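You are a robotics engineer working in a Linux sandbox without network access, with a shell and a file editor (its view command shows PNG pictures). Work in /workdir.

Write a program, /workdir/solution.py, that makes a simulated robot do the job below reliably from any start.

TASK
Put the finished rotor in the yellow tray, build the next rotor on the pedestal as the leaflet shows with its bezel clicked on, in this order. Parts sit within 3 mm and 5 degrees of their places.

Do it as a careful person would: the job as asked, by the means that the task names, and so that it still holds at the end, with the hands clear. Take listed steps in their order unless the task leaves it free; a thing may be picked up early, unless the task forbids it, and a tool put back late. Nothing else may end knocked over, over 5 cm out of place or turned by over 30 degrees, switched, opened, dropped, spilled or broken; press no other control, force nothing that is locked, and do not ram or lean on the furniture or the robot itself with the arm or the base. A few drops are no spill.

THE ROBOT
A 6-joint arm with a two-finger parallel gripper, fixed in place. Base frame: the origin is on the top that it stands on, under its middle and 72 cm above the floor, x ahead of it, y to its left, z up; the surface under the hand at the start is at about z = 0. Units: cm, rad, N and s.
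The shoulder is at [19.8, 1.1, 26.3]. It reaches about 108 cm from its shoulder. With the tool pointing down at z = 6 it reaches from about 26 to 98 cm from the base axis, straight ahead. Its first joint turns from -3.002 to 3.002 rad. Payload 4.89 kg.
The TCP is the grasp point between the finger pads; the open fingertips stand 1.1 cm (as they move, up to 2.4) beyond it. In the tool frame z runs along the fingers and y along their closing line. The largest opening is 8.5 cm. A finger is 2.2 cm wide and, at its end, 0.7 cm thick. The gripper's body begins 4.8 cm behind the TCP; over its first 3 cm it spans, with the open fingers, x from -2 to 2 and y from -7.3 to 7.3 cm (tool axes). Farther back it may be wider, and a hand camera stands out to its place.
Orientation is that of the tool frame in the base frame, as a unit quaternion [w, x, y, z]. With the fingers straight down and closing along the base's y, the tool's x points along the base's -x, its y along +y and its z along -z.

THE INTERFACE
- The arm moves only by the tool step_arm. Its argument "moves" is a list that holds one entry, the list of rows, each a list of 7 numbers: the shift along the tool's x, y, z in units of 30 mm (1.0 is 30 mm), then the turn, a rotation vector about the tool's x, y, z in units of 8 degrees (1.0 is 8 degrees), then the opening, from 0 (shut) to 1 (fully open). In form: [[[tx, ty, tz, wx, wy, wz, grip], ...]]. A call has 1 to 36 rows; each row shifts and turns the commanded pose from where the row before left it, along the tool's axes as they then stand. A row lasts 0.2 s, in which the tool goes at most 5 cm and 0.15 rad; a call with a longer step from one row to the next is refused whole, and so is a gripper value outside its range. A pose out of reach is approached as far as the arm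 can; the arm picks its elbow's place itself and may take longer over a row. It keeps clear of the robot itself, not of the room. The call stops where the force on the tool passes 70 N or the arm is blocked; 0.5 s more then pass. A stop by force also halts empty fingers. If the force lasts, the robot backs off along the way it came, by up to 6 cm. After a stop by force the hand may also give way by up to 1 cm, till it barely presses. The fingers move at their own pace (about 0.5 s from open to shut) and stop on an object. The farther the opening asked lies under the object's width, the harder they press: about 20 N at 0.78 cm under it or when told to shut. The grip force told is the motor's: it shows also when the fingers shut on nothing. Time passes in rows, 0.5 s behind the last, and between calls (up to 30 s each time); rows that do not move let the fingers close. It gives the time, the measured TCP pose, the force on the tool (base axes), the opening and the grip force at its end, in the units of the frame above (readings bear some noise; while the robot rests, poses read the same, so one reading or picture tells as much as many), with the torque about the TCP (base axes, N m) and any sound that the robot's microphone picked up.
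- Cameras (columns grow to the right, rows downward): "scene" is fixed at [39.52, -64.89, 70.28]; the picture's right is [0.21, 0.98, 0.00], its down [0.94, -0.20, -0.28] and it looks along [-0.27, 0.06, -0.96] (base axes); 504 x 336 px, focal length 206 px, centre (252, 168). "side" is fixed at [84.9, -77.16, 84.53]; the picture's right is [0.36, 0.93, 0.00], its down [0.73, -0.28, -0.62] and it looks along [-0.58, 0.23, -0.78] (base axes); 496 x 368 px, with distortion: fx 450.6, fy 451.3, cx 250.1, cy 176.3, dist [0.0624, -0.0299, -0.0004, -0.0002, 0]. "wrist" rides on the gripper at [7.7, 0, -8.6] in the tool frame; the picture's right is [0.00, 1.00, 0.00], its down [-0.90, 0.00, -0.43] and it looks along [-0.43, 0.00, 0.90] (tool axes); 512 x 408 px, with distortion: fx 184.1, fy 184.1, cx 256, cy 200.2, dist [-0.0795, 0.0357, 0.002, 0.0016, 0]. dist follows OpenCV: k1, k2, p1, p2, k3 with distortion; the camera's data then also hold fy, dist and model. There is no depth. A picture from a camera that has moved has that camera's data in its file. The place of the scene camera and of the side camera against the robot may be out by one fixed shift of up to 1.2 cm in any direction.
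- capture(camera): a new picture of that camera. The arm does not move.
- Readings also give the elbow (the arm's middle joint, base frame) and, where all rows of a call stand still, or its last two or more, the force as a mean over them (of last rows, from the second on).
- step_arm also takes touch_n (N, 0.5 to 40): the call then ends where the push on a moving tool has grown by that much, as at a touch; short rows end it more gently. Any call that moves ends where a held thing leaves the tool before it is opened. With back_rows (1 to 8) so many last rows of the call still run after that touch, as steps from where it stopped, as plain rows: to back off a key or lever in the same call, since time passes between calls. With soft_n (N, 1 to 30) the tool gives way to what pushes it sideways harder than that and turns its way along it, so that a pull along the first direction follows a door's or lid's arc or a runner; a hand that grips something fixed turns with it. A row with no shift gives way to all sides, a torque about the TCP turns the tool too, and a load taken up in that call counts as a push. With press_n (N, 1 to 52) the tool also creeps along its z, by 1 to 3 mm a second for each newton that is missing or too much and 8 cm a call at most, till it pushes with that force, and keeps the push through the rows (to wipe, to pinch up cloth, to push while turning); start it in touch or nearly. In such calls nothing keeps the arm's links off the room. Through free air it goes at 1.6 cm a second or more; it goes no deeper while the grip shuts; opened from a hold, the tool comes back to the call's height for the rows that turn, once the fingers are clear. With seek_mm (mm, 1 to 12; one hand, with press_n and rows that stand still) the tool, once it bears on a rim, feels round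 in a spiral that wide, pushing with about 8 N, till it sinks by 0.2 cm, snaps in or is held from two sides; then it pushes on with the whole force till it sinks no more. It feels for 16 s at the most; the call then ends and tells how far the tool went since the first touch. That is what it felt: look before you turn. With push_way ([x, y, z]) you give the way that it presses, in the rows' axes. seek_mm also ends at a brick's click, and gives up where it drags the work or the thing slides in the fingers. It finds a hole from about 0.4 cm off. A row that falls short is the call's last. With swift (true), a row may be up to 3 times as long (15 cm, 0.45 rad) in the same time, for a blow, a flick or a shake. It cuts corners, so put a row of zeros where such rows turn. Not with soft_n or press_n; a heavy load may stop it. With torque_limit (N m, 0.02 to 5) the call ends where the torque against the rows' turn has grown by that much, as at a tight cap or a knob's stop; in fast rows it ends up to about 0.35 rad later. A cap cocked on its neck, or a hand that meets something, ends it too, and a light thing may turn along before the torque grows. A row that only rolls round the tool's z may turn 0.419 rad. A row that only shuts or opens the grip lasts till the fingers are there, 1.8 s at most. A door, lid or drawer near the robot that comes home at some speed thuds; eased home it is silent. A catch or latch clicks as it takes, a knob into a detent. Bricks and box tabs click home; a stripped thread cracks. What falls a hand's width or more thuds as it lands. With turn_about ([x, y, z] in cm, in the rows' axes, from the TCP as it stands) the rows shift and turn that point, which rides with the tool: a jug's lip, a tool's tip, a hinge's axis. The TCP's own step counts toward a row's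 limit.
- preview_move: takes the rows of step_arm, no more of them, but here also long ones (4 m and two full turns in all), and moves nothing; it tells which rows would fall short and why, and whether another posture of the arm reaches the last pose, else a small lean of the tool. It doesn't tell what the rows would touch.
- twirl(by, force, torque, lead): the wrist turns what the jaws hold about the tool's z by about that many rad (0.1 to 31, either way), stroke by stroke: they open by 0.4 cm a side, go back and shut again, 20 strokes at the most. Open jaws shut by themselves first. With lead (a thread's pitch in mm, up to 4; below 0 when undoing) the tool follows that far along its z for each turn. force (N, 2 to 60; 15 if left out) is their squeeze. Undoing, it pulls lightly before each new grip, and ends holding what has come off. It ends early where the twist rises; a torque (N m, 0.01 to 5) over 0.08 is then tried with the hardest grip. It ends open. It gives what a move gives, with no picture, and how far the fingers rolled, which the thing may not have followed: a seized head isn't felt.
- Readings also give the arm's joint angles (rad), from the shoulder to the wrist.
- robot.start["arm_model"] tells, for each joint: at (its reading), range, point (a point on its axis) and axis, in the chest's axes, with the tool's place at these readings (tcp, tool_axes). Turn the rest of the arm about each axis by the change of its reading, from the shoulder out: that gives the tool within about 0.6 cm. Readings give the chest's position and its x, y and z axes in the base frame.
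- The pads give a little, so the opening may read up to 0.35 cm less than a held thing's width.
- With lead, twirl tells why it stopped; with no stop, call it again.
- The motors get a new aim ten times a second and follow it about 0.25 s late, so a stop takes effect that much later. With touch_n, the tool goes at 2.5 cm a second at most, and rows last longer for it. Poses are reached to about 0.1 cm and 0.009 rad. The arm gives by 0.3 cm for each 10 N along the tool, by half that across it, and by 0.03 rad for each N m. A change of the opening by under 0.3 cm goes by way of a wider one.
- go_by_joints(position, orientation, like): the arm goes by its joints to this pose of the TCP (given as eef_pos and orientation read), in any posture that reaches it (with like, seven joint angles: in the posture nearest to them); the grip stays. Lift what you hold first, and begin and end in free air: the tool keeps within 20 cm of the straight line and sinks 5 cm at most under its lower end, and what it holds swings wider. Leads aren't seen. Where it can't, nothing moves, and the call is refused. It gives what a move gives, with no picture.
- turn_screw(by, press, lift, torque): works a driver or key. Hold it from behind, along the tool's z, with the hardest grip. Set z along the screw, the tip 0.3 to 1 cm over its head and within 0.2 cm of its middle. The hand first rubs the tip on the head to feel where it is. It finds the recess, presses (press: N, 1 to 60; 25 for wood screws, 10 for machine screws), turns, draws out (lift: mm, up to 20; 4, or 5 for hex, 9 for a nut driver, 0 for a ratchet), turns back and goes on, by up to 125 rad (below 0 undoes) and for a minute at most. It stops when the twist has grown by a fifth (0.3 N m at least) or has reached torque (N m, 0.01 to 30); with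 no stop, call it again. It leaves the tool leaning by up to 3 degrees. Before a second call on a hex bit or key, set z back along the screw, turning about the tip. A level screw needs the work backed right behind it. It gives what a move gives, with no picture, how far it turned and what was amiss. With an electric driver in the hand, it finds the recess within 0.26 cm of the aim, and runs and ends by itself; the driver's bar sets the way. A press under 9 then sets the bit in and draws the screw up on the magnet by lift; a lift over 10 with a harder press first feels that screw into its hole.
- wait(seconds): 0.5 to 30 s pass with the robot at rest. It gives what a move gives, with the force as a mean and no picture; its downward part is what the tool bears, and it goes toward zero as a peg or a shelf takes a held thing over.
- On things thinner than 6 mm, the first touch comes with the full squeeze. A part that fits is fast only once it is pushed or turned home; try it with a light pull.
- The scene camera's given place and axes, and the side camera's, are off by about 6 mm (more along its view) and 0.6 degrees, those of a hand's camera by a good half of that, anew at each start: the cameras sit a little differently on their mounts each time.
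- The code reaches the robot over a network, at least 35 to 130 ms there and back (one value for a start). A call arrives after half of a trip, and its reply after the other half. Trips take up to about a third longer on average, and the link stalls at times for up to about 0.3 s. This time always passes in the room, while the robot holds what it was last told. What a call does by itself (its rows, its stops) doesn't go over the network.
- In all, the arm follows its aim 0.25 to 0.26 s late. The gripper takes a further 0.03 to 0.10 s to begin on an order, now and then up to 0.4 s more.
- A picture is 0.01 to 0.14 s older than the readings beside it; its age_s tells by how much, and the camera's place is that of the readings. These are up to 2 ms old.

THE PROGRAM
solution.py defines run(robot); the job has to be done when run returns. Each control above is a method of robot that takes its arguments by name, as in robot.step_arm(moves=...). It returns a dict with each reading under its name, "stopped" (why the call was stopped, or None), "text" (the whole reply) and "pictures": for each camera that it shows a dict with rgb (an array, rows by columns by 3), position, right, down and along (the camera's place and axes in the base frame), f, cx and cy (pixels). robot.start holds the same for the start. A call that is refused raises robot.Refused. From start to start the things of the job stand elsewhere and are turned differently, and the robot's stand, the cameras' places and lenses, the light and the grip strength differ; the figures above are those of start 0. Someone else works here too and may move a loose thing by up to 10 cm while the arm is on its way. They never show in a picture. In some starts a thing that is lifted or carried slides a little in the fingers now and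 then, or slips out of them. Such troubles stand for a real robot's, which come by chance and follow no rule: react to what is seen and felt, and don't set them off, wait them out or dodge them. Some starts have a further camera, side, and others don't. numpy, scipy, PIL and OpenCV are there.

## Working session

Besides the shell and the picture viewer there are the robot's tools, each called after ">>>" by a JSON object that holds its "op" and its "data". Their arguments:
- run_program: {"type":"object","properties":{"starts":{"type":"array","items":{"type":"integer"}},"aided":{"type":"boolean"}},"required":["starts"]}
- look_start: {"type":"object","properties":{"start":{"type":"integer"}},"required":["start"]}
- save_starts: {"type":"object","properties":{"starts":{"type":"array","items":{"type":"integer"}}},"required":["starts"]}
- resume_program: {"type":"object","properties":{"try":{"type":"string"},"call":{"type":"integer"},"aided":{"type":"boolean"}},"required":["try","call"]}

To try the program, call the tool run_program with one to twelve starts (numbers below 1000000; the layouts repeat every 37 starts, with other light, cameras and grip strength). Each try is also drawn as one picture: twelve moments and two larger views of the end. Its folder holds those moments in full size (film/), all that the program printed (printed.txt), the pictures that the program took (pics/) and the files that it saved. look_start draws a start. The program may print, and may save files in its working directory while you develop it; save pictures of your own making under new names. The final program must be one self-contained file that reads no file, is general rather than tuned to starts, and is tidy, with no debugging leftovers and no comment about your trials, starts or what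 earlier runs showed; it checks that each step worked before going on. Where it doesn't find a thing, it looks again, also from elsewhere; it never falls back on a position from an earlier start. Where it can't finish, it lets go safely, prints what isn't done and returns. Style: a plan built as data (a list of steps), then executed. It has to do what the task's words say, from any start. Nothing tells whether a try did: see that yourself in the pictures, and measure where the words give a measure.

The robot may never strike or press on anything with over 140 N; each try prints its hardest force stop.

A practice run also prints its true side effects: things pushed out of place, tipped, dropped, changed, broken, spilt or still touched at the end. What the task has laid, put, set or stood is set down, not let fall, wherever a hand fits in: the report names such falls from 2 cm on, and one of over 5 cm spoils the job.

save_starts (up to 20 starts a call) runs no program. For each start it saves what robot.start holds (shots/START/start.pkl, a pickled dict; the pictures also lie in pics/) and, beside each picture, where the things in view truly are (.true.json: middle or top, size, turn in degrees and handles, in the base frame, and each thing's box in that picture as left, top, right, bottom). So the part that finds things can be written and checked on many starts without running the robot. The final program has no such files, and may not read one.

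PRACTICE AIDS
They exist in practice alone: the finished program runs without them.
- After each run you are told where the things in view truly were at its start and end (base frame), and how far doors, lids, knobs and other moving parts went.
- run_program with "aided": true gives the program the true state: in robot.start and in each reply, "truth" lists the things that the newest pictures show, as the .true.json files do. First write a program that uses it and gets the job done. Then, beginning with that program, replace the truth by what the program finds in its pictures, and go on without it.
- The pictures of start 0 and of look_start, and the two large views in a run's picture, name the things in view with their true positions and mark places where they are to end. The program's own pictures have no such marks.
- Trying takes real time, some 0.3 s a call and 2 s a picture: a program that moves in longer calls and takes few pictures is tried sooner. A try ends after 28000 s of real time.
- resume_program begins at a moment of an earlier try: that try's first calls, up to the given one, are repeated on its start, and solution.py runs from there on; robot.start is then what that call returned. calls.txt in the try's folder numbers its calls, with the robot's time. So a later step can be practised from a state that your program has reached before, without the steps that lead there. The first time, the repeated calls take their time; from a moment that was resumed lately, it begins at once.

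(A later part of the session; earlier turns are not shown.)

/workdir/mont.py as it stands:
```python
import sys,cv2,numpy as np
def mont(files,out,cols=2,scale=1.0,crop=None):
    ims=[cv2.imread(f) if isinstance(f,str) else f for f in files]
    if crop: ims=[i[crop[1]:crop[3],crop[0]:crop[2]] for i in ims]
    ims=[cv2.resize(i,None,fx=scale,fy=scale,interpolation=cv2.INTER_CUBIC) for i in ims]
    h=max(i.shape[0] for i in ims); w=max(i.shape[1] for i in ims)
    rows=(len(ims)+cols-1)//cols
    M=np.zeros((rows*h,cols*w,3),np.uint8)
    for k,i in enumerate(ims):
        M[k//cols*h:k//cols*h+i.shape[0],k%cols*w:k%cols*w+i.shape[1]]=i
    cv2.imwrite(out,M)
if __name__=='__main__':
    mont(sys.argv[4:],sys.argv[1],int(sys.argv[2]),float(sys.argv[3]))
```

View /workdir/tmp/c.png

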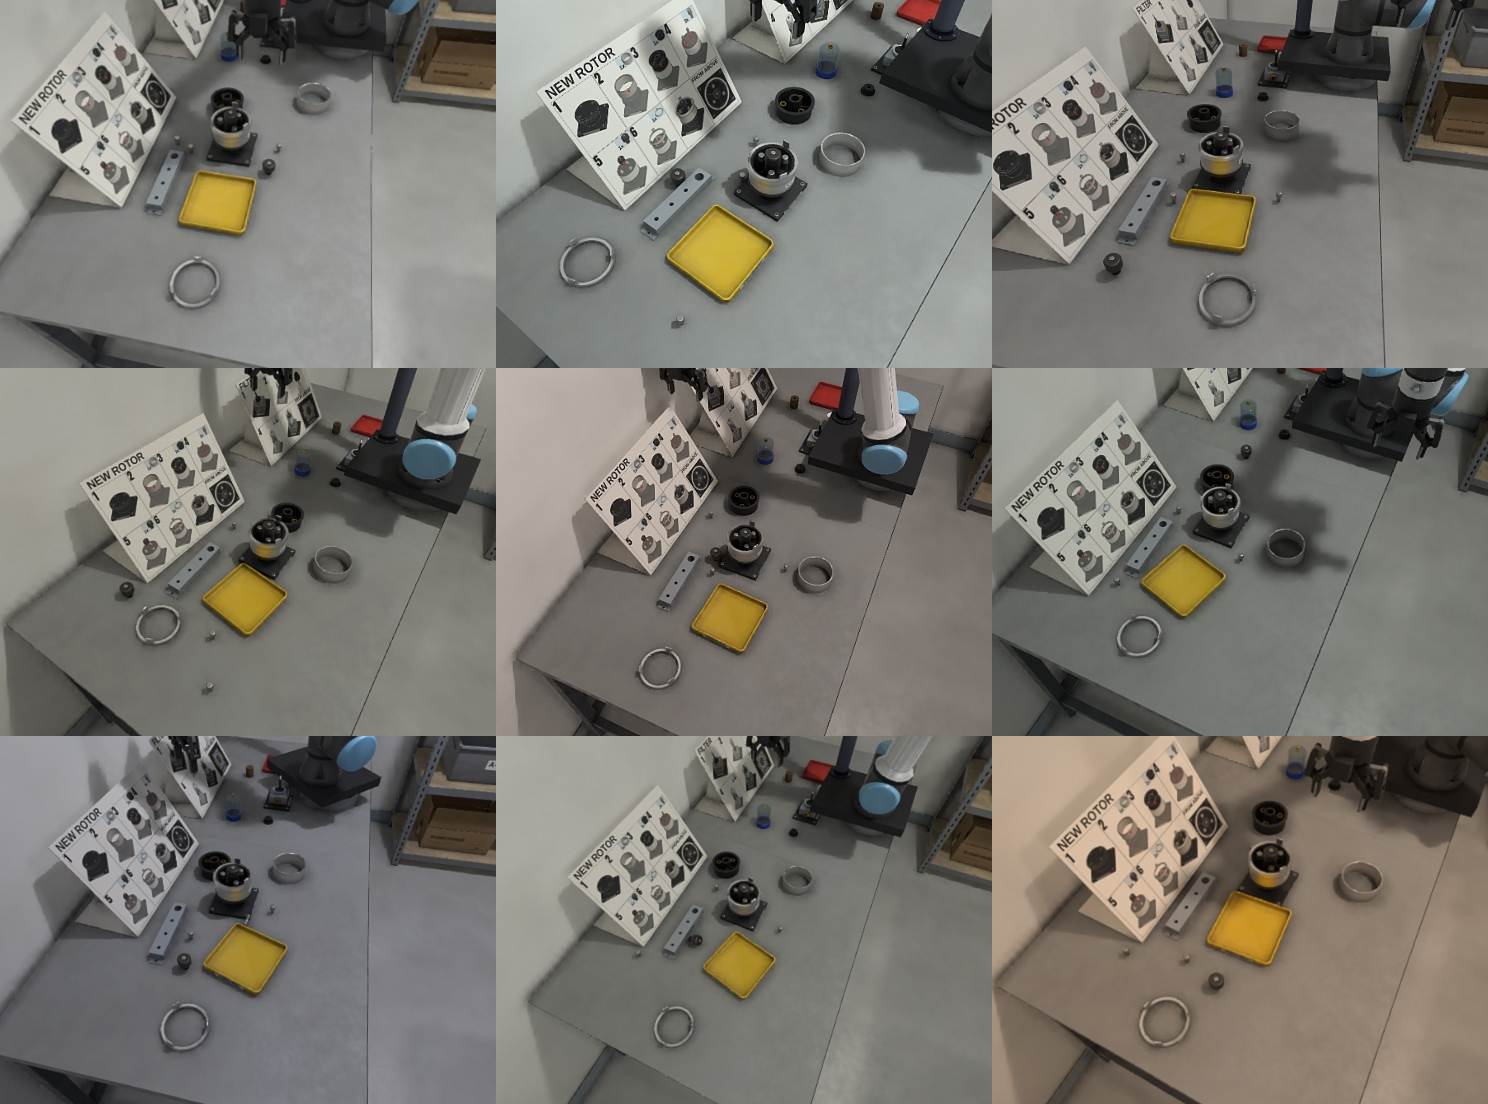

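```bash
cd /workdir; cat > base.py <<'E'
import numpy as np, cv2, pickle, time
from scipy.spatial.transform import Rotation as Rot

def quat_R(q): return Rot.from_quat([q[1],q[2],q[3],q[0]]).as_matrix()
def R_quat(R):
    q=Rot.from_matrix(R).as_quat(); return [float(q[3]),float(q[0]),float(q[1]),float(q[2])]
def rotv(v): return Rot.from_rotvec(v).as_matrix()
def Rz(a): return rotv([0,0,a])
DOWN=np.diag([-1.,1,-1])
def down(yaw,pitch=0.0):
    """tool pointing down; camera looks toward heading yaw; pitch>0 leans fingers toward heading"""
    return Rz(yaw)@rotv([0,-pitch,0])@DOWN
CAM_P=np.array([7.7,0,-8.6])
CAM_R=np.array([[0,1,0],[-0.9031,0,-0.4294],[-0.4294,0,0.9031]]).T

class Arm:
    def __init__(s,robot):
        s.r=robot; s.grip=1.0; s.take(robot.start); s.log=[]
    def take(s,rep):
        s.rep=rep; s.p=np.array(rep['eef_pos'],float); s.R=quat_R(rep['orientation']); s.q=np.array(rep['joint angles'])
        return rep
    def rows(s,wps,grip=None,step=4.0,turn=0.14,p=None,R=None):
        p=s.p if p is None else p; R=s.R if R is None else R
        g=s.grip if grip is None else grip
        out=[]
        for P,Q in wps:
            P=np.array(P,float); Q=R if Q is None else Q
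            w=Rot.from_matrix(R.T@Q).as_rotvec()
            n=int(max(1,np.ceil(np.linalg.norm(P-p)/step),np.ceil(np.linalg.norm(w)/turn)))
            d=(P-p)/n
            for i in range(n):
                out.append([*(R.T@d/3.0),*(w/n/np.radians(8)),g]); R=R@rotv(w/n)
            p=P
        return [[float(x) for x in r] for r in out]
    def run(s,rows,**k):
        for i in range(0,len(rows),36):
            rep=s.take(s.r.step_arm(moves=[rows[i:i+36]],**k))
            s.grip=rows[i:i+36][-1][6]
            if rep['stopped']: print('stopped',rep['stopped']); break
        return rep
    def move(s,p,R=None,grip=None,step=4.0,turn=0.14,**k):
        return s.run(s.rows([(p,R)],grip,step,turn),**k)
    def hand(s,g,n=1): return s.run([[0,0,0,0,0,0,g]]*n)
    def shot(s,name,cam='wrist'):
        rep=s.r.capture(camera=cam)
        pic=dict(rep['pictures'][cam]); pic['p']=s.p.copy(); pic['R']=s.R.copy(); pic['name']=name; pic['truth']=rep.get('truth'); pic['opening']=s.rep['opening']
        s.log.append(pic); return pic
    def look(s,target,dist,yaw,elev):
        """camera at dist from target, optical axis through it, elev = angle below horizontal"""
        R=down(yaw,np.pi/2-elev-np.arcsin(0.4294))
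        ax=R@CAM_R[:,2]
        return np.array(target)-ax*dist-R@CAM_P,R
    def dump(s): pickle.dump(s.log,open('log.pkl','wb'))
E
cat > ex1.py <<'E'
def run(robot):
    a=Arm(robot)
    print(robot.start.keys())
    T={t['name']:t for t in robot.start['truth'] if 'centre' in t}
    def go(p,R,name):
        rep=a.move(p,R); print(name,np.round(p,2),np.round(a.p-p,2),np.round(Rot.from_matrix(R.T@a.R).as_rotvec(),4),a.q,rep['stopped'],list(rep['pictures'].keys()))
        a.shot(name)
    c=np.array(T['finished rotor']['centre'])
    y0=np.radians(-135)
    # leaflet centre
    L=c+Rz(np.radians(-45))@np.array([0,-27,4.0])
    go(*a.look(L,30,y0,np.radians(30)),'leaf')
    print(a.rep['text'])
    for dx in (-10,10):
        go(*a.look(L+Rz(np.radians(-45))@np.array([dx,-3,4.5]),19,y0,np.radians(28)),'leaf')
    for dx in (10,-10):
        go(*a.look(L+Rz(np.radians(-45))@np.array([dx,2,-3.5]),22,y0,np.radians(40)),'leaf')
    a.move(c+[0,0,20],down(y0))
    go(c+[0,0,7],down(y0),'rotor')
    go(c+[0,0,7],down(y0+np.pi/2),'rotor')
    go(*a.look(c+[0,0,3],16,y0+np.pi/2,np.radians(88)),'rotor')
    a.move(c+[0,0,15],down(y0+np.pi/2))
    for n in ('aluminium sleeve','moulded carrier','steel hub','tabbed bezel'):
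        t=np.array(T[n]['centre']); top=T[n]['foot_top_z'][1]
        yaw=np.arctan2(t[1],t[0])
        a.move([a.p[0],a.p[1],22]); a.move([t[0],t[1],22],down(yaw))
        go([t[0],t[1],top+2],down(yaw),n)
        if n!='steel hub':
            go([t[0],t[1],top+2],down(yaw+1.0),n)
    a.move([a.p[0],a.p[1],22])
    t=np.array([53.9,-70.9,3]);yaw=np.arctan2(t[1],t[0])
    a.move([t[0],t[1],22],down(yaw)); go(t+[0,0,-0.5],down(yaw),'stud')
    go(*a.look(t-[0,0,1],13.5,yaw,np.radians(30)),'stud')
    a.move([a.p[0],a.p[1],22],down(yaw))
    a.dump()
E
cat base.py ex1.py > solution.py
```

```text
(no output)
```

>>> {"op": "run_program", "data": {"starts": [0], "aided": true}}

```text
start 0: the program ran to its end; ended at 55 s after 47 calls; force stops 0; side effects: none; picture: runs/003_start0/film.png
truly, at the start (base frame, cm): finished rotor middle [19.2, -50.1, 9.5], turned 135.0 degrees; yellow tray top [35.1, -57.0, 0.4], turned 82.0 degrees; aluminium sleeve middle [23.6, -28.2, 2.1], turned 30.0 degrees; moulded carrier middle [-5.9, -38.7, 2.4], turned -13.0 degrees; drive stud middle [53.9, -70.9, 1.5], turned -165.0 degrees; drive stud middle [28.1, -42.7, 1.5], turned -168.0 degrees; drive stud middle [17.1, -72.1, 1.5], turned 94.0 degrees; steel hub middle [8.8, -58.2, 2.2], turned 95.0 degrees; tabbed bezel middle [36.7, -87.7, 1.4], turned -56.0 degrees; yellow tray middle [35.1, -57.0, 1.0], turned 82.0 degrees
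truly, at the end (base frame, cm): finished rotor middle [19.2, -50.1, 9.5], turned 135.0 degrees; yellow tray top [35.1, -57.0, 0.4], turned 82.0 degrees; aluminium sleeve middle [23.6, -28.2, 2.1], turned 30.0 degrees; moulded carrier middle [-5.9, -38.7, 2.4], turned -13.0 degrees; drive stud middle [53.9, -70.9, 1.5], turned -165.0 degrees; drive stud middle [28.1, -42.7, 1.5], turned -168.0 degrees; drive stud middle [17.1, -72.1, 1.5], turned 94.0 degrees; steel hub middle [8.8, -58.2, 2.2], turned 95.0 degrees; tabbed bezel middle [36.7, -87.7, 1.4], turned -56.0 degrees; yellow tray middle [35.1, -57.0, 1.0], turned 82.0 degrees
ce: [-0.1, -0.3, -0.2]
wrist_torque: [0.01, -0.01, -0.02]
opening: 8.52
gripper_force: 0.0
joint angles: [-1.553, 0.26, 0.0, 2.035, 2.738, 1.99, 0.709]
elbow: [6.71, -10.79, 67.54]
joints allow a turn about the tool's z of: [2.269, -3.665]
chest position: [0.01, -0.01, 26.28]
chest axes: [[1.0, 0.0, 0.0], [0.0, 1.0, 0.0], [0.0, 0.0, 1.0]]
leaf [ -5.22 -60.38  24.6 ] [ 0.17 -0.13  0.24] [ 0.002  -0.0018 -0.0029] [-1.857  0.305  0.     2.065  2.948  1.862  0.41 ] None []
leaf [  8.92 -74.52  24.6 ] [-0.23  0.27 -0.15] [ 0.0005 -0.0019 -0.0016] [-1.578  0.578  0.     1.613  2.677  2.004  0.667] None []
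leaf [ 13.03 -70.41  19.52] [ 0.12 -0.16  0.04] [-0.0027 -0.0022 -0.0001] [-1.557  0.567  0.     1.653  2.532  1.874  0.75 ] None []
leaf [ -1.11 -56.27  19.52] [0.12 0.12 0.04] [ 0.0058 -0.0008  0.0007] [-1.843  0.283  0.     2.129  2.789  1.782  0.476] None []
rotor [ 19.2 -50.1  16.5] [-0.09 -0.06 -0.12] [-0.0041  0.0048 -0.0005] [-1.58   0.271  0.     2.049  2.318  1.566  0.775] None []
rotor [ 19.2 -50.1  16.5] [ 0.   -0.07  0.05] [ 0.0018 -0.0008  0.0005] [-1.574  0.267  0.     2.047  2.316  1.571 -0.789] None []
rotor [ 21.38 -52.28  17.54] [ 0.03 -0.02  0.03] [0.0031 0.0061 0.0044] [-1.422  0.471  0.     1.669  1.801  1.815 -0.592] None []
aluminium sleeve [ 23.6 -28.2   6.2] [ 0.11 -0.02  0.23] [-0.0091  0.0042  0.0086] [-1.429  0.199  0.     2.625  2.817  1.566 -0.546] None []
aluminium sleeve [ 23.6 -28.2   6.2] [ 0.   -0.06 -0.3 ] [ 0.0021 -0.0019 -0.0001] [-1.429  0.225  0.     2.634  2.861  1.569 -1.555] None []
moulded carrier [ -5.9 -38.7   6.8] [14.74  5.06 15.09] [ 0.0045  0.0011 -0.9183] [-1.892 -0.29   0.     2.424  2.135  1.574 -1.087] None []
moulded carrier [ -5.9 -38.7   6.8] [14.75  5.06 15.1 ] [0.0033 0.003  0.0817] [-1.89  -0.29   0.     2.424  2.135  1.574 -1.087] None []
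steel hub [  8.8 -58.2   6.3] [ 0.05 24.56 15.6 ] [ 0.0042  0.0018 -0.617 ] [-1.89  -0.29   0.     2.424  2.135  1.574 -1.087] None []
tabbed bezel [ 36.7 -87.7   4.7] [-0.23  0.18  0.08] [-0.0055 -0.0011  0.0004] [-1.382  1.524  0.     0.031  1.555  1.566 -0.208] None []
tabbed bezel [ 36.7 -87.7   4.7] [-0.02  0.13 -0.04] [ 0.0058 -0.0025  0.1854] [-1.379  1.525  0.     0.03   1.562  1.569 -1.019] None []
stud [ 53.9 -70.9   2.5] [ 0.08 -0.27  0.03] [ 0.0018  0.0036 -0.0051] [-1.133  1.169  0.     0.826  1.991  1.574 -0.216] None []
stud [ 53.61 -70.53   6.04] [-0.36  0.13 -0.02] [ 0.004  -0.0034  0.0034] [-1.18   0.988  0.     1.431  3.012  1.428 -0.209] None []
```

```bash
cd /workdir; ls runs runs/003_start0 runs/003_start0/*/; cat runs/003_start0/printed.txt | head -30; cat runs/003_start0/calls.txt | cut -c1-200
```

```text
runs:
003_start0

runs/003_start0:
calls.txt
film
film.png
log.pkl
pics
printed.txt
solution.py

runs/003_start0/film/:
00_0s.png
01_7s.png
02_13s.png
03_20s.png
04_25s.png
05_31s.png
06_31s.png
07_36s.png
08_43s.png
09_48s.png
10_53s.png
11_55s.png

runs/003_start0/pics/:
000_scene.json
000_scene.png
000_side.json
000_side.png
000_wrist.json
000_wrist.png
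002_wrist.json
002_wrist.png
005_wrist.json
005_wrist.png
007_wrist.json
007_wrist.png
009_wrist.json
009_wrist.png
012_wrist.json
012_wrist.png
015_wrist.json
015_wrist.png
018_wrist.json
018_wrist.png
020_wrist.json
020_wrist.png
026_wrist.json
026_wrist.png
028_wrist.json
028_wrist.png
033_wrist.json
033_wrist.png
035_wrist.json
035_wrist.png
040_wrist.json
040_wrist.png
045_wrist.json
045_wrist.png
047_wrist.json
047_wrist.png
052_wrist.json
052_wrist.png
055_wrist.json
055_wrist.png
dict_keys(['stopped', 'text', 'clock', 'eef_pos', 'orientation', 'ft_force', 'wrist_torque', 'opening', 'gripper_force', 'joint angles', 'elbow', 'chest position', 'chest axes', 'truth', 'pictures', 'arm_model'])
leaf [ 10.55 -58.75  25.79] [ 0.02 -0.04 -0.09] [-0.0012  0.0028  0.0018] [-1.553  0.26   0.     2.035  2.738  1.99   0.709] None []
clock: 4.2
eef_pos: [10.57, -58.79, 25.7]
orientation: [0.114, 0.883, 0.365, -0.273]
ft_force: [-0.1, -0.3, -0.2]
wrist_torque: [0.01, -0.01, -0.02]
opening: 8.52
gripper_force: 0.0
joint angles: [-1.553, 0.26, 0.0, 2.035, 2.738, 1.99, 0.709]
elbow: [6.71, -10.79, 67.54]
joints allow a turn about the tool's z of: [2.269, -3.665]
chest position: [0.01, -0.01, 26.28]
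chest axes: [[1.0, 0.0, 0.0], [0.0, 1.0, 0.0], [0.0, 0.0, 1.0]]
leaf [ -5.22 -60.38  24.6 ] [ 0.17 -0.13  0.24] [ 0.002  -0.0018 -0.0029] [-1.857  0.305  0.     2.065  2.948  1.862  0.41 ] None []
leaf [  8.92 -74.52  24.6 ] [-0.23  0.27 -0.15] [ 0.0005 -0.0019 -0.0016] [-1.578  0.578  0.     1.613  2.677  2.004  0.667] None []
leaf [ 13.03 -70.41  19.52] [ 0.12 -0.16  0.04] [-0.0027 -0.0022 -0.0001] [-1.557  0.567  0.     1.653  2.532  1.874  0.75 ] None []
leaf [ -1.11 -56.27  19.52] [0.12 0.12 0.04] [ 0.0058 -0.0008  0.0007] [-1.843  0.283  0.     2.129  2.789  1.782  0.476] None []
rotor [ 19.2 -50.1  16.5] [-0.09 -0.06 -0.12] [-0.0041  0.0048 -0.0005] [-1.58   0.271  0.     2.049  2.318  1.566  0.775] None []
rotor [ 19.2 -50.1  16.5] [ 0.   -0.07  0.05] [ 0.0018 -0.0008  0.0005] [-1.574  0.267  0.     2.047  2.316  1.571 -0.789] None []
rotor [ 21.38 -52.28  17.54] [ 0.03 -0.02  0.03] [0.0031 0.0061 0.0044] [-1.422  0.471  0.     1.669  1.801  1.815 -0.592] None []
aluminium sleeve [ 23.6 -28.2   6.2] [ 0.11 -0.02  0.23] [-0.0091  0.0042  0.0086] [-1.429  0.199  0.     2.625  2.817  1.566 -0.546] None []
aluminium sleeve [ 23.6 -28.2   6.2] [ 0.   -0.06 -0.3 ] [ 0.0021 -0.0019 -0.0001] [-1.429  0.225  0.     2.634  2.861  1.569 -1.555] None []
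moulded carrier [ -5.9 -38.7   6.8] [14.74  5.06 15.09] [ 0.0045  0.0011 -0.9183] [-1.892 -0.29   0.     2.424  2.135  1.574 -1.087] None []
moulded carrier [ -5.9 -38.7   6.8] [14.75  5.06 15.1 ] [0.0033 0.003  0.0817] [-1.89  -0.29   0.     2.424  2.135  1.574 -1.087] None []
steel hub [  8.8 -58.2   6.3] [ 0.05 24.56 15.6 ] [ 0.0042  0.0018 -0.617 ] [-1.89  -0.29   0.     2.424  2.135  1.574 -1.087] None []
tabbed bezel [ 36.7 -87.7   4.7] [-0.23  0.18  0.08] [-0.0055 -0.0011  0.0004] [-1.382  1.524  0.     0.031  1.555  1.566 -0.208] None []
tabbed bezel [ 36.7 -87.7   4.7] [-0.02  0.13 -0.04] [ 0.0058 -0.0025  0.1854] [-1.379  1.525  0.     0.03   1.562  1.569 -1.019] None []
stud [ 53.9 -70.9   2.5] [ 0.08 -0.27  0.03] [ 0.0018  0.0036 -0.0051] [-1.133  1.169  0.     0.826  1.991  1.574 -0.216] None []
stud [ 53.61 -70.53   6.04] [-0.36  0.13 -0.02] [ 0.004  -0.0034  0.0034] [-1.18   0.988  0.     1.431  3.012  1.428 -0.209] None []
1 4.2 s step_arm
2 4.3 s capture
3 6.5 s step_arm
4 6.7 s capture
5 9.1 s step_arm
6 9.2 s capture
7 10.4 s step_arm
8 10.6 s capture
9 13.2 s step_arm
10 13.3 s capture
11 15.2 s step_arm
12 16.6 s step_arm
13 16.7 s capture
14 19.8 s step_arm
15 19.9 s capture
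16 21.1 s step_arm
17 21.3 s capture
18 22.5 s step_arm
19 23.4 s step_arm
20 25.2 s step_arm
21 26.6 s step_arm
22 26.8 s capture
23 29.0 s step_arm
24 29.1 s capture
25 30.8 s step_arm
26 33.0 s step_arm
27 33.9 s step_arm
28 34.0 s capture
29 34.9 s step_arm
30 35.0 s capture
31 35.8 s step_arm
32 36.7 s step_arm
33 37.5 s step_arm
34 37.6 s capture
35 38.5 s step_arm
36 42.6 s step_arm
37 44.4 s step_arm
38 44.6 s capture
39 46.6 s step_arm
40 46.8 s capture
41 47.8 s step_arm
42 49.8 s step_arm
43 51.6 s step_arm
44 51.8 s capture
45 53.4 s step_arm
46 53.5 s capture
47 55.3 s step_arm
```

```bash
cd /workdir; cat > lm.py <<'E'
import pickle,sys,cv2
from mont import mont
def load(run): return pickle.load(open(f'runs/{run}/log.pkl','rb'))
def bgr(p): return p['rgb'][:,:,::-1].copy()
E
python3 -c "
from lm import *
L=load('003_start0')
mont([bgr(p) for p in L[1:5]],'tmp/a.png',2,2.0,(40,0,480,290))
mont([bgr(p) for p in L[5:8]]+[bgr(L[8])],'tmp/b.png',2,3.0,(116,40,396,300))
mont([bgr(p) for p in L[13:17]],'tmp/c.png',2,3.0,(116,40,396,300))
"
```

```text
(no output)
```

View /workdir/tmp/a.png

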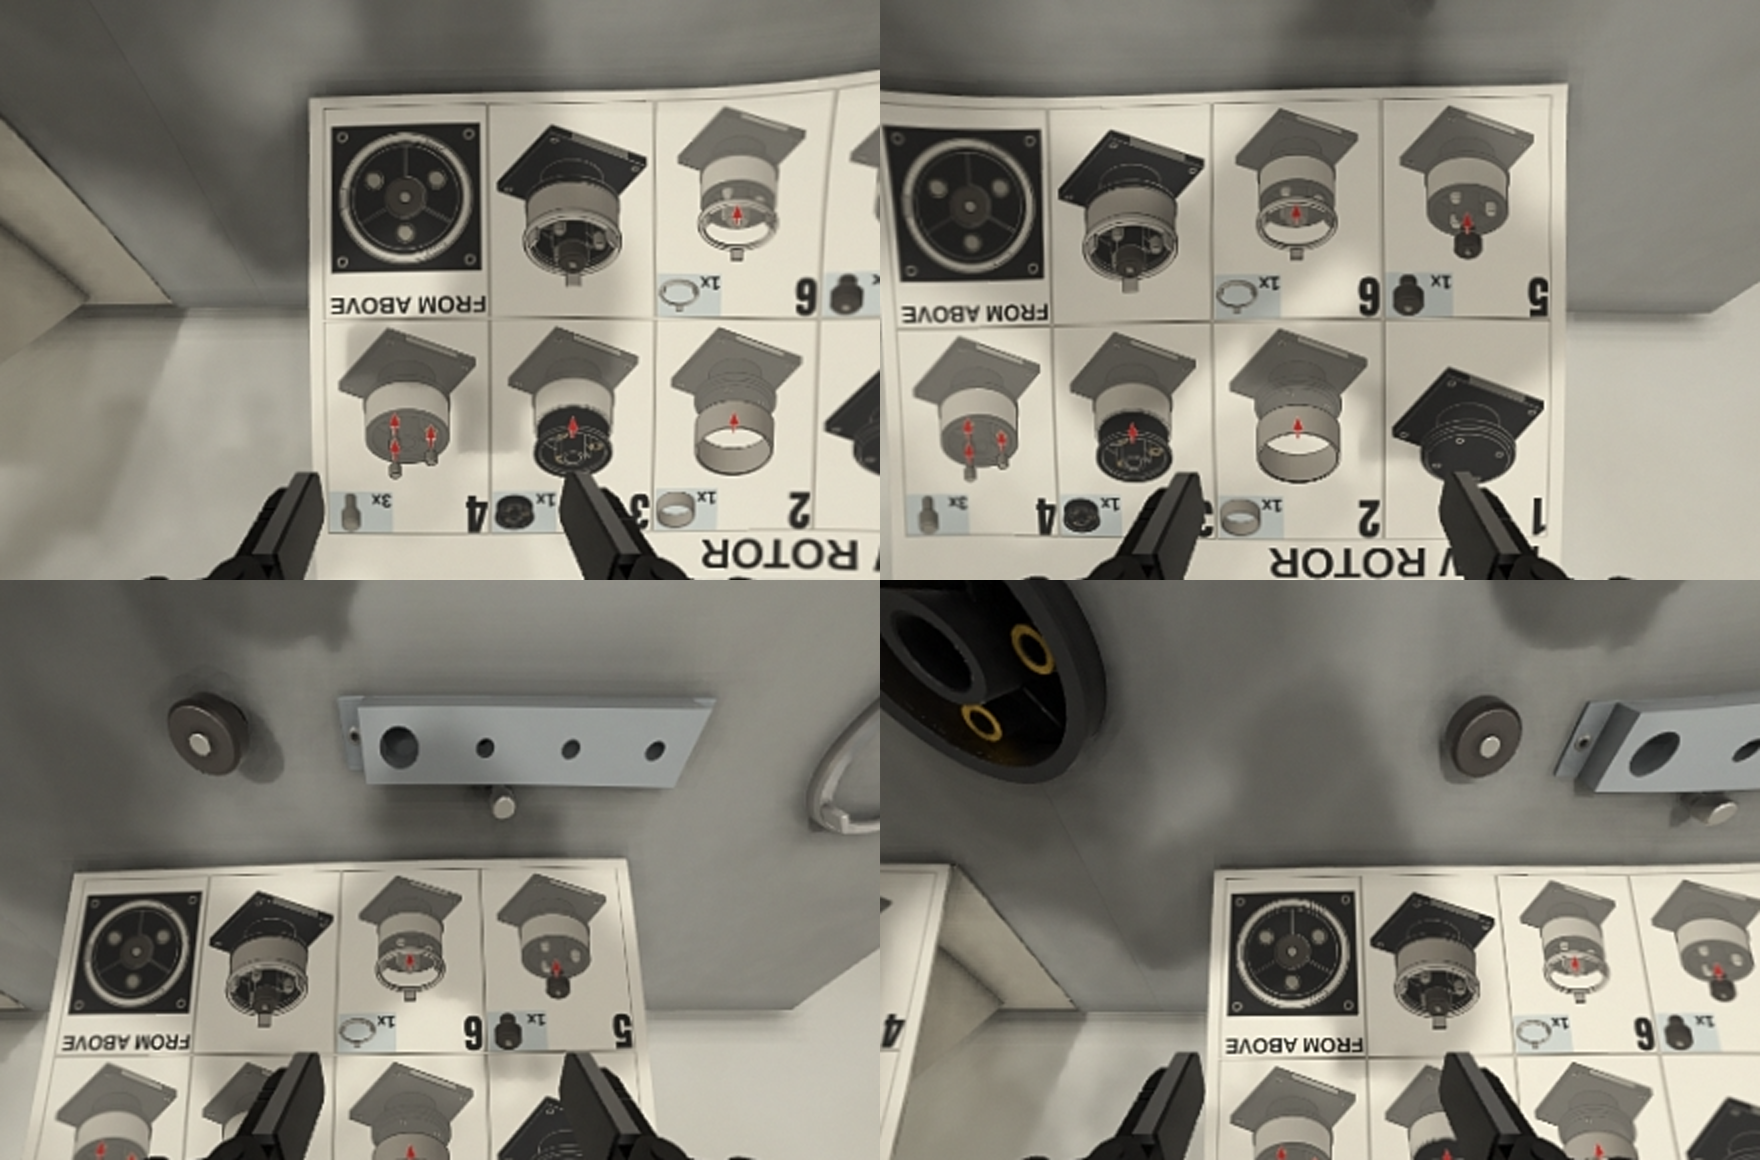

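View /workdir/tmp/b.png

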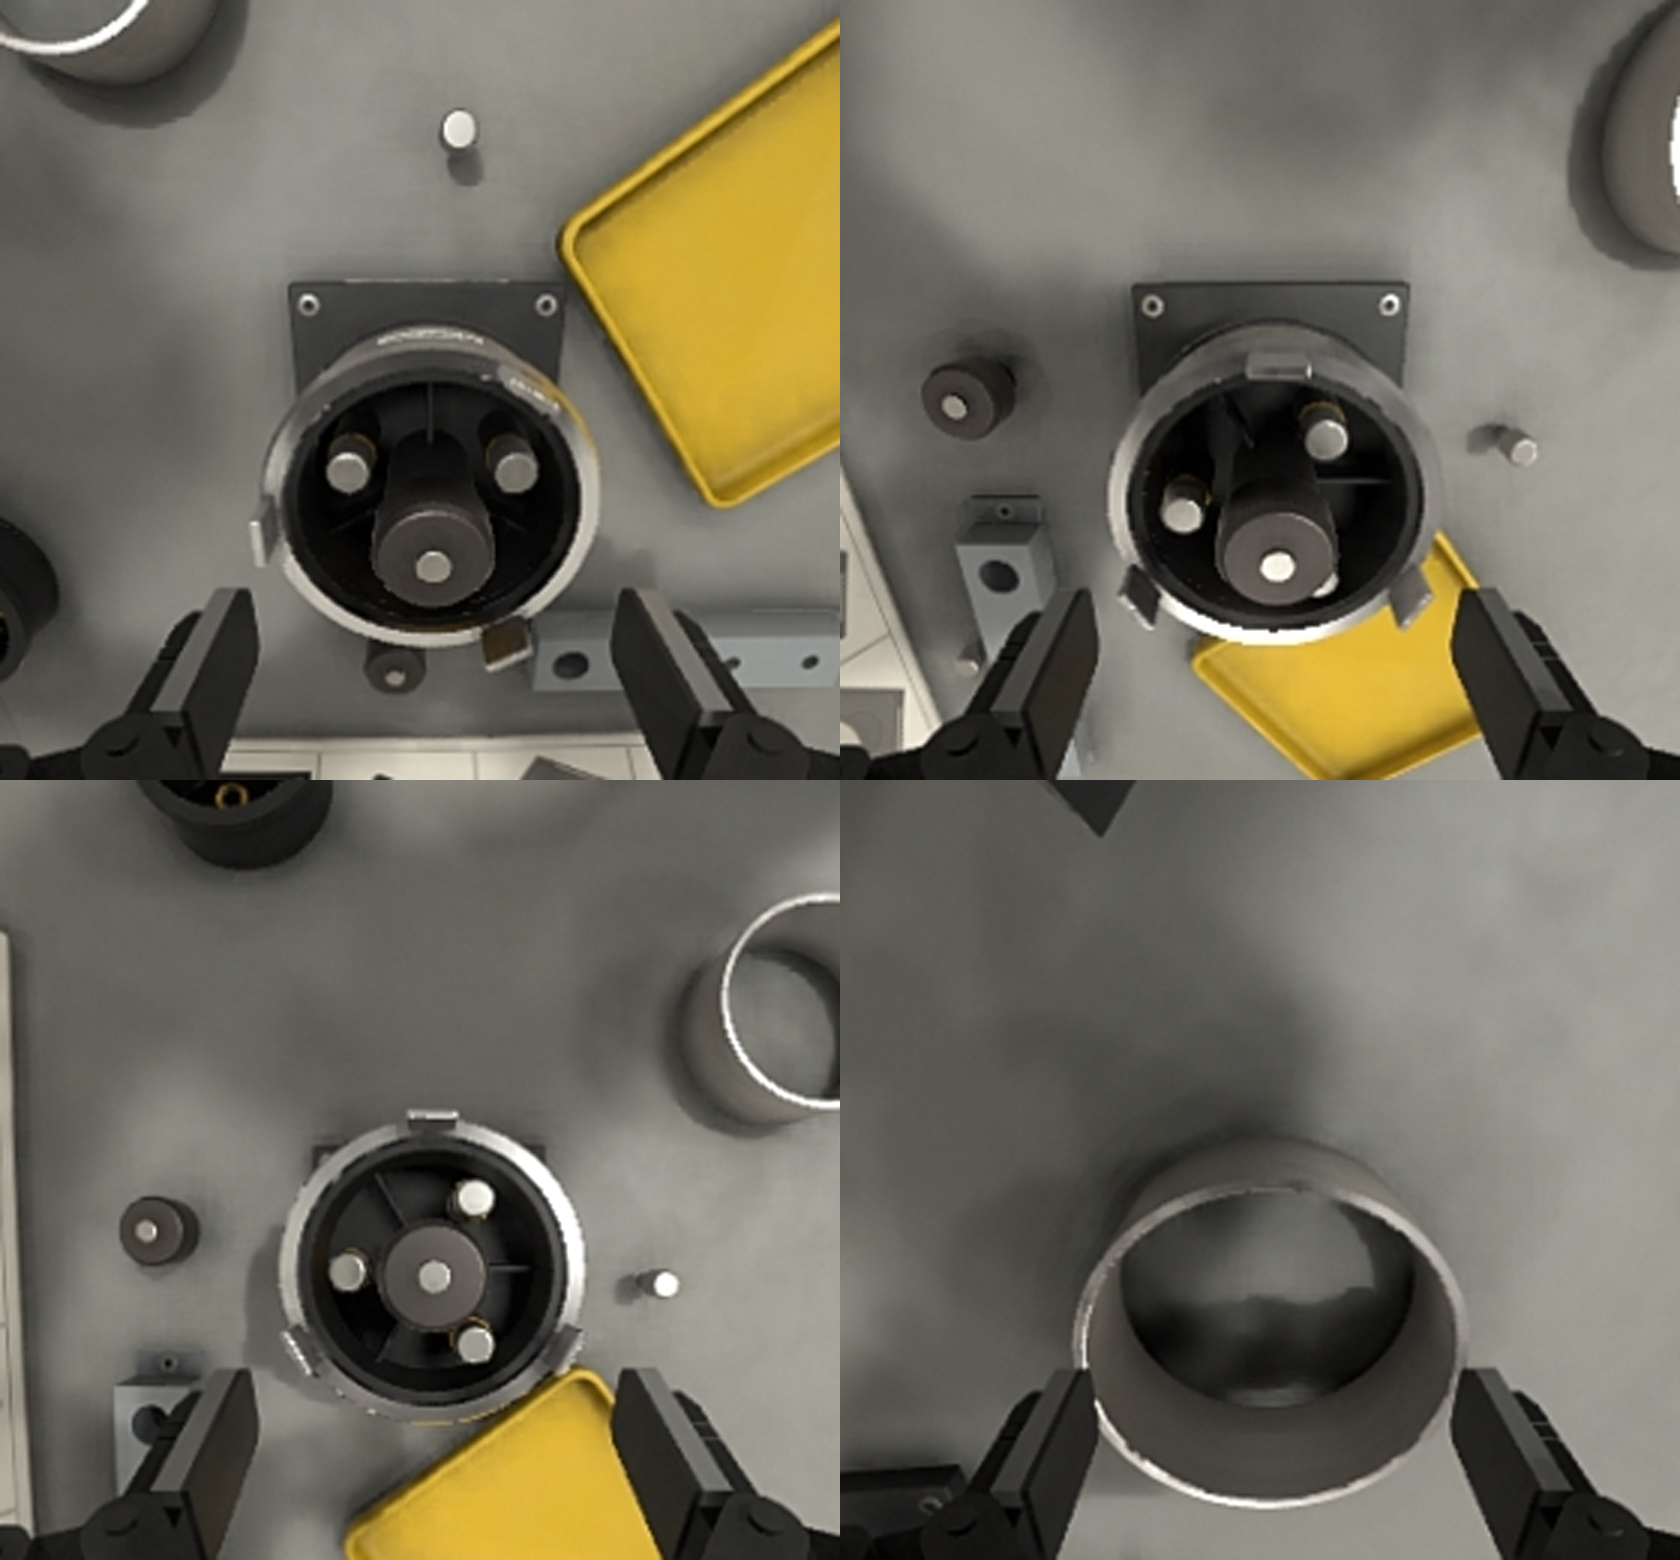

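View /workdir/tmp/c.png

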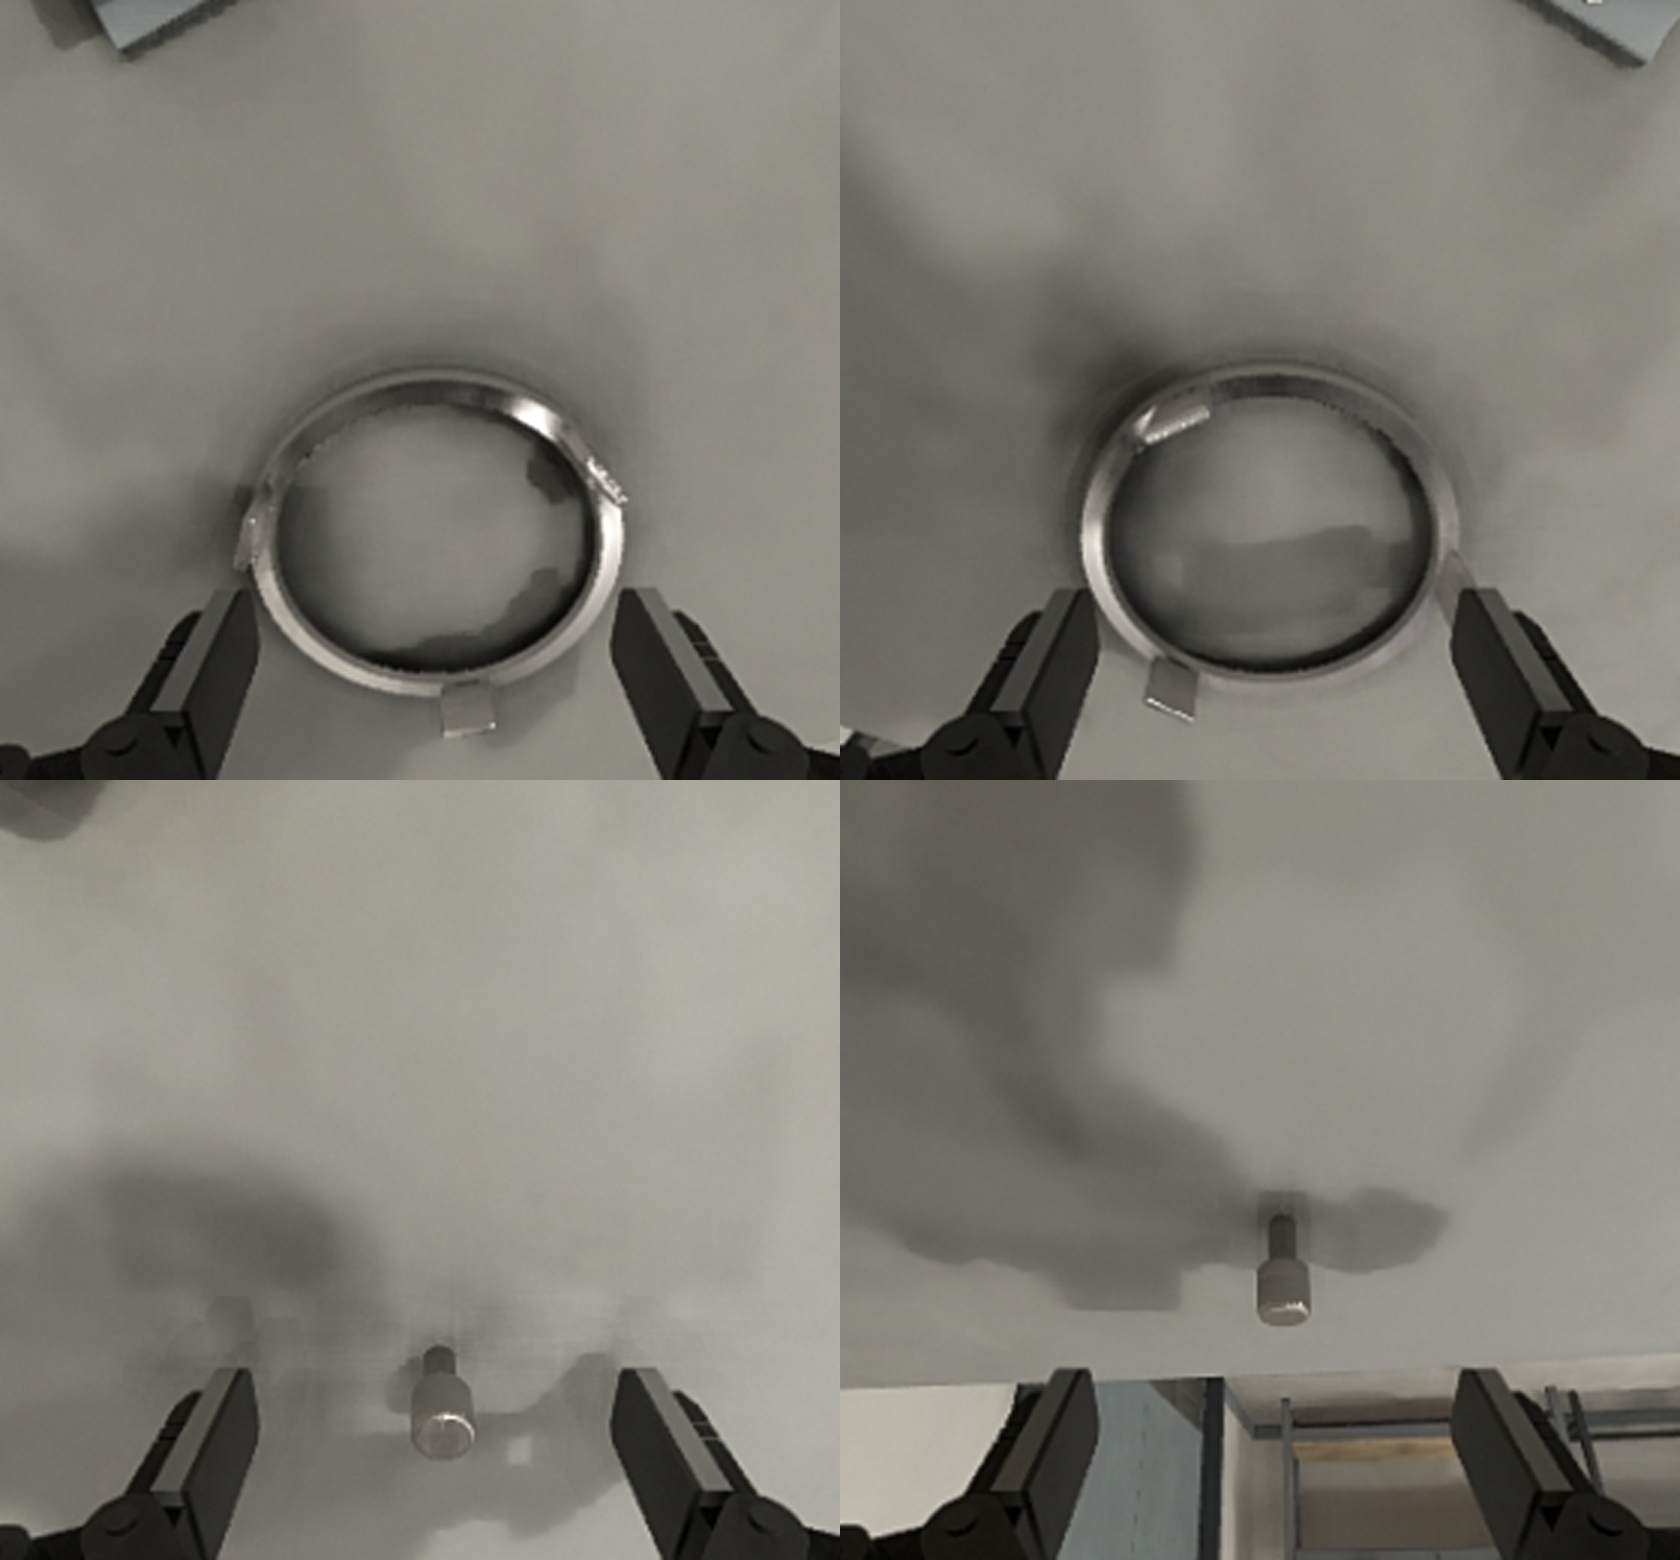

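```bash
cd /workdir; pip list 2>/dev/null | head -50; which gcc g++ cc clang; python3 --version; lscpu | grep -E "Model name|Flags" | cut -c1-1500
cat > ex2.py <<'E'
def run(robot):
    a=Arm(robot)
    T={t['name']:t for t in robot.start['truth'] if 'centre' in t}
    def go(p,R,name=None,**k):
        R=a.R if R is None else R
        rep=a.move(p,R,**k)
        if np.linalg.norm(a.p-p)>0.6: print('SHORT',np.round(p,1),rep['text'])
        if name: a.shot(name)
    c=np.array(T['finished rotor']['centre'])
    y0=np.radians(-135)
    B=Rz(np.radians(-45))
    go(c+[0,0,15],down(y0+np.pi/2))
    for e in (20,45):
        go(*a.look(c+[0,0,-1],18,y0+np.pi/2,np.radians(e)),'rotor side') if e>30 else None
    go(c+[0,0,15],down(y0+np.pi/2))
    go(c+[0,0,6],down(y0+np.pi/2),grip=0.65)
    go(c+[0,0,3.5],None,step=1,touch_n=5)
    print(a.hand(0)['text'])
    a.shot('held rotor')
    go(c+[0,0,5.5],None,step=0.5); print(a.rep['text'])
    go(c+[0,0,12],None); print(robot.wait(seconds=1)['text'])
    a.shot('held rotor','side')
    t=np.array(T['yellow tray']['centre'])
    go([t[0],t[1],c[2]+12],None)
    go([t[0],t[1],9.5],None)
    print(a.move([t[0],t[1],7],None,step=0.3,touch_n=4)['text'])
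    print(a.hand(0.7)['text'])
    go([t[0],t[1],22],None,grip=0.7)
    c[2]=5.6
    go(c+[0,0,15],down(y0+np.pi/2),grip=1)
    go(c+[0,0,3],down(y0+np.pi/2),'ped')
    go(c+[0,0,3],down(y0),'ped')
    go(*a.look(c,14,y0,np.radians(89)),'ped')
    go(c+[0,0,15],down(y0))
    go(*a.look(c,19,y0,np.radians(40)),'ped')
    go(c+[0,0,15],down(y0))
    t=np.array(T['steel hub']['centre'])
    go(t+[0,0,18],down(y0));go(t+[0,0,4],down(y0),'hub'); go(t+[0,0,18],down(y0))
    t=np.array(T['moulded carrier']['centre'])
    go(t+[0,0,18],down(y0));go(t+[0,0,4.5],down(y0),'carrier')
    go(*a.look(t+[0,0,2.4],13.5,y0,np.radians(89)),'carrier')
    go(t+[0,0,18],down(y0))
    go(*a.look(t,19,y0,np.radians(40)),'carrier')
    go(t+[0,0,18],down(y0))
    L=np.array([19.2,-50.1,0])
    for dx,dy,dz in ((-16,-24.5,5),(-6,-24.5,5)):
        go(*a.look(L+B@np.array([dx,dy,dz]),15.5,y0,np.radians(45)),'leaf')
    go(c+[0,0,20],down(y0))
    go([23.6,-28.2,22],down(np.arctan2(-28.2,23.6)+1))
    go([-5.9,-38.7,22],down(np.arctan2(-38.7,-5.9)))
    print(robot.preview_move(moves=[a.rows([([8.8,-58.2,22],down(np.arctan2(-58.2,8.8)))])])['text'])
    a.dump()
E
cat base.py ex2.py > solution.py
```

```text
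Python 3.13.15which: no gcc in (/usr/local/sbin:/usr/local/bin:/usr/sbin:/usr/bin:/sbin:/bin)
which: no g++ in (/usr/local/sbin:/usr/local/bin:/usr/sbin:/usr/bin:/sbin:/bin)
which: no cc in (/usr/local/sbin:/usr/local/bin:/usr/sbin:/usr/bin:/sbin:/bin)
which: no clang in (/usr/local/sbin:/usr/local/bin:/usr/sbin:/usr/bin:/sbin:/bin)
bash: lscpu: command not found
```

>>> {"op": "run_program", "data": {"starts": [0], "aided": true}}

```text
start 0: the program ran to its end; ended at 57 s after 49 calls; force stops 0; side effects: none; picture: runs/004_start0/film.png
truly, at the start (base frame, cm): finished rotor middle [19.2, -50.1, 9.5], turned 135.0 degrees; yellow tray top [35.1, -57.0, 0.4], turned 82.0 degrees; aluminium sleeve middle [23.6, -28.2, 2.1], turned 30.0 degrees; moulded carrier middle [-5.9, -38.7, 2.4], turned -13.0 degrees; drive stud middle [53.9, -70.9, 1.5], turned -165.0 degrees; drive stud middle [28.1, -42.7, 1.5], turned -168.0 degrees; drive stud middle [17.1, -72.1, 1.5], turned 94.0 degrees; steel hub middle [8.8, -58.2, 2.2], turned 95.0 degrees; tabbed bezel middle [36.7, -87.7, 1.4], turned -56.0 degrees; yellow tray middle [35.1, -57.0, 1.0], turned 82.0 degrees
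truly, at the end (base frame, cm): finished rotor middle [35.1, -57.1, 4.3], turned 135.0 degrees; yellow tray top [35.1, -57.0, 0.4], turned 82.0 degrees; aluminium sleeve middle [23.6, -28.2, 2.1], turned 30.0 degrees; moulded carrier middle [-5.9, -38.7, 2.4], turned -13.0 degrees; drive stud middle [53.9, -70.9, 1.5], turned -165.0 degrees; drive stud middle [28.1, -42.7, 1.5], turned -168.0 degrees; drive stud middle [17.1, -72.1, 1.5], turned 94.0 degrees; steel hub middle [8.8, -58.2, 2.2], turned 95.0 degrees; tabbed bezel middle [36.7, -87.7, 1.4], turned -56.0 degrees; baffle nut middle [-9.1, -19.0, 0.8], turned 135.0 degrees; filter bowl middle [-18.2, -28.1, 4.7], turned 135.0 degrees; yellow tray middle [35.1, -57.0, 1.0], turned 82.0 degrees; leaflet middle [-0.9, -75.1, 13.3], turned 136.0 degrees
0, 1.0]]
SHORT [ -5.9 -38.7  20.4] clock: 45.7
eef_pos: [-0.42, -46.06, 20.27]
orientation: [0.001, 0.925, 0.381, 0.001]
ft_force: [-0.2, -0.1, 0.3]
wrist_torque: [-0.01, 0.0, 0.02]
opening: 8.51
gripper_force: 0.0
joint angles: [-2.004, 0.086, 0.0, 2.149, 2.234, 1.566, 0.356]
elbow: [5.13, -3.64, 68.46]
out of reach, approached as far as the arm can: row 1 (row 1: the arm would meet the robot's body; short by 3.1 cm and 0.0 rad)
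joints allow a turn about the tool's z of: [2.618, -3.316]
chest position: [0.01, -0.01, 26.28]
chest axes: [[1.0, 0.0, 0.0], [0.0, 1.0, 0.0], [0.0, 0.0, 1.0]]
SHORT [ -8.9 -55.5  10.4] clock: 46.6
eef_pos: [-0.56, -46.18, 20.11]
orientation: [0.003, 0.925, 0.381, -0.004]
ft_force: [0.6, -0.3, -0.2]
wrist_torque: [-0.03, -0.01, 0.01]
opening: 8.51
gripper_force: 0.0
joint angles: [-2.002, 0.091, 0.0, 2.154, 2.251, 1.573, 0.358]
elbow: [5.01, -3.73, 68.43]
out of reach, approached as far as the arm can: row 1 (row 1: the arm would meet the robot's body; short by 2.8 cm and 0.07 rad)
joints allow a turn about the tool's z of: [0.0, -3.316]
chest position: [0.01, -0.01, 26.28]
chest axes: [[1.0, 0.0, 0.0], [0.0, 1.0, 0.0], [0.0, 0.0, 1.0]]
SHORT [ -1.8 -62.6  10.4] clock: 47.9
eef_pos: [-1.06, -54.27, 15.34]
orientation: [0.033, 0.92, 0.382, -0.081]
ft_force: [-0.4, 0.8, -0.2]
wrist_torque: [0.01, 0.02, 0.03]
opening: 8.51
gripper_force: 0.1
joint angles: [-1.913, 0.323, 0.0, 2.08, 2.56, 1.648, 0.436]
elbow: [1.8, -12.87, 66.75]
out of reach, approached as far as the arm can: row 3 (row 3: the arm would meet the robot's body; short by 1.9 cm and 0.035 rad)
joints allow a turn about the tool's z of: [2.618, -3.491]
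chest position: [0.01, -0.01, 26.28]
chest axes: [[1.0, 0.0, 0.0], [0.0, 1.0, 0.0], [0.0, 0.0, 1.0]]
SHORT [ -5.9 -38.7  22. ] clock: 56.5
eef_pos: [8.93, -33.41, 22.01]
orientation: [0.001, 0.38, 0.925, 0.0]
ft_force: [-0.4, 0.3, -0.6]
wrist_torque: [-0.01, 0.0, 0.0]
opening: 8.51
gripper_force: 0.1
joint angles: [-1.897, -0.3, 0.0, 2.428, 2.126, 1.567, -1.117]
elbow: [10.87, 11.87, 66.73]
out of reach, approached as far as the arm can: row 8 (row 8: the arm would meet the robot's body; short by 2.2 cm and 0.14 rad)
joints allow a turn about the tool's z of: [4.014, -1.92]
chest position: [0.01, -0.01, 26.28]
chest axes: [[1.0, 0.0, 0.0], [0.0, 1.0, 0.0], [0.0, 0.0, 1.0]]
would fall short: row 1, 2 (row 1: the arm would meet the robot's body; short by 3.1 cm and 0.087 rad; another posture of the arm reaches the last pose)
```

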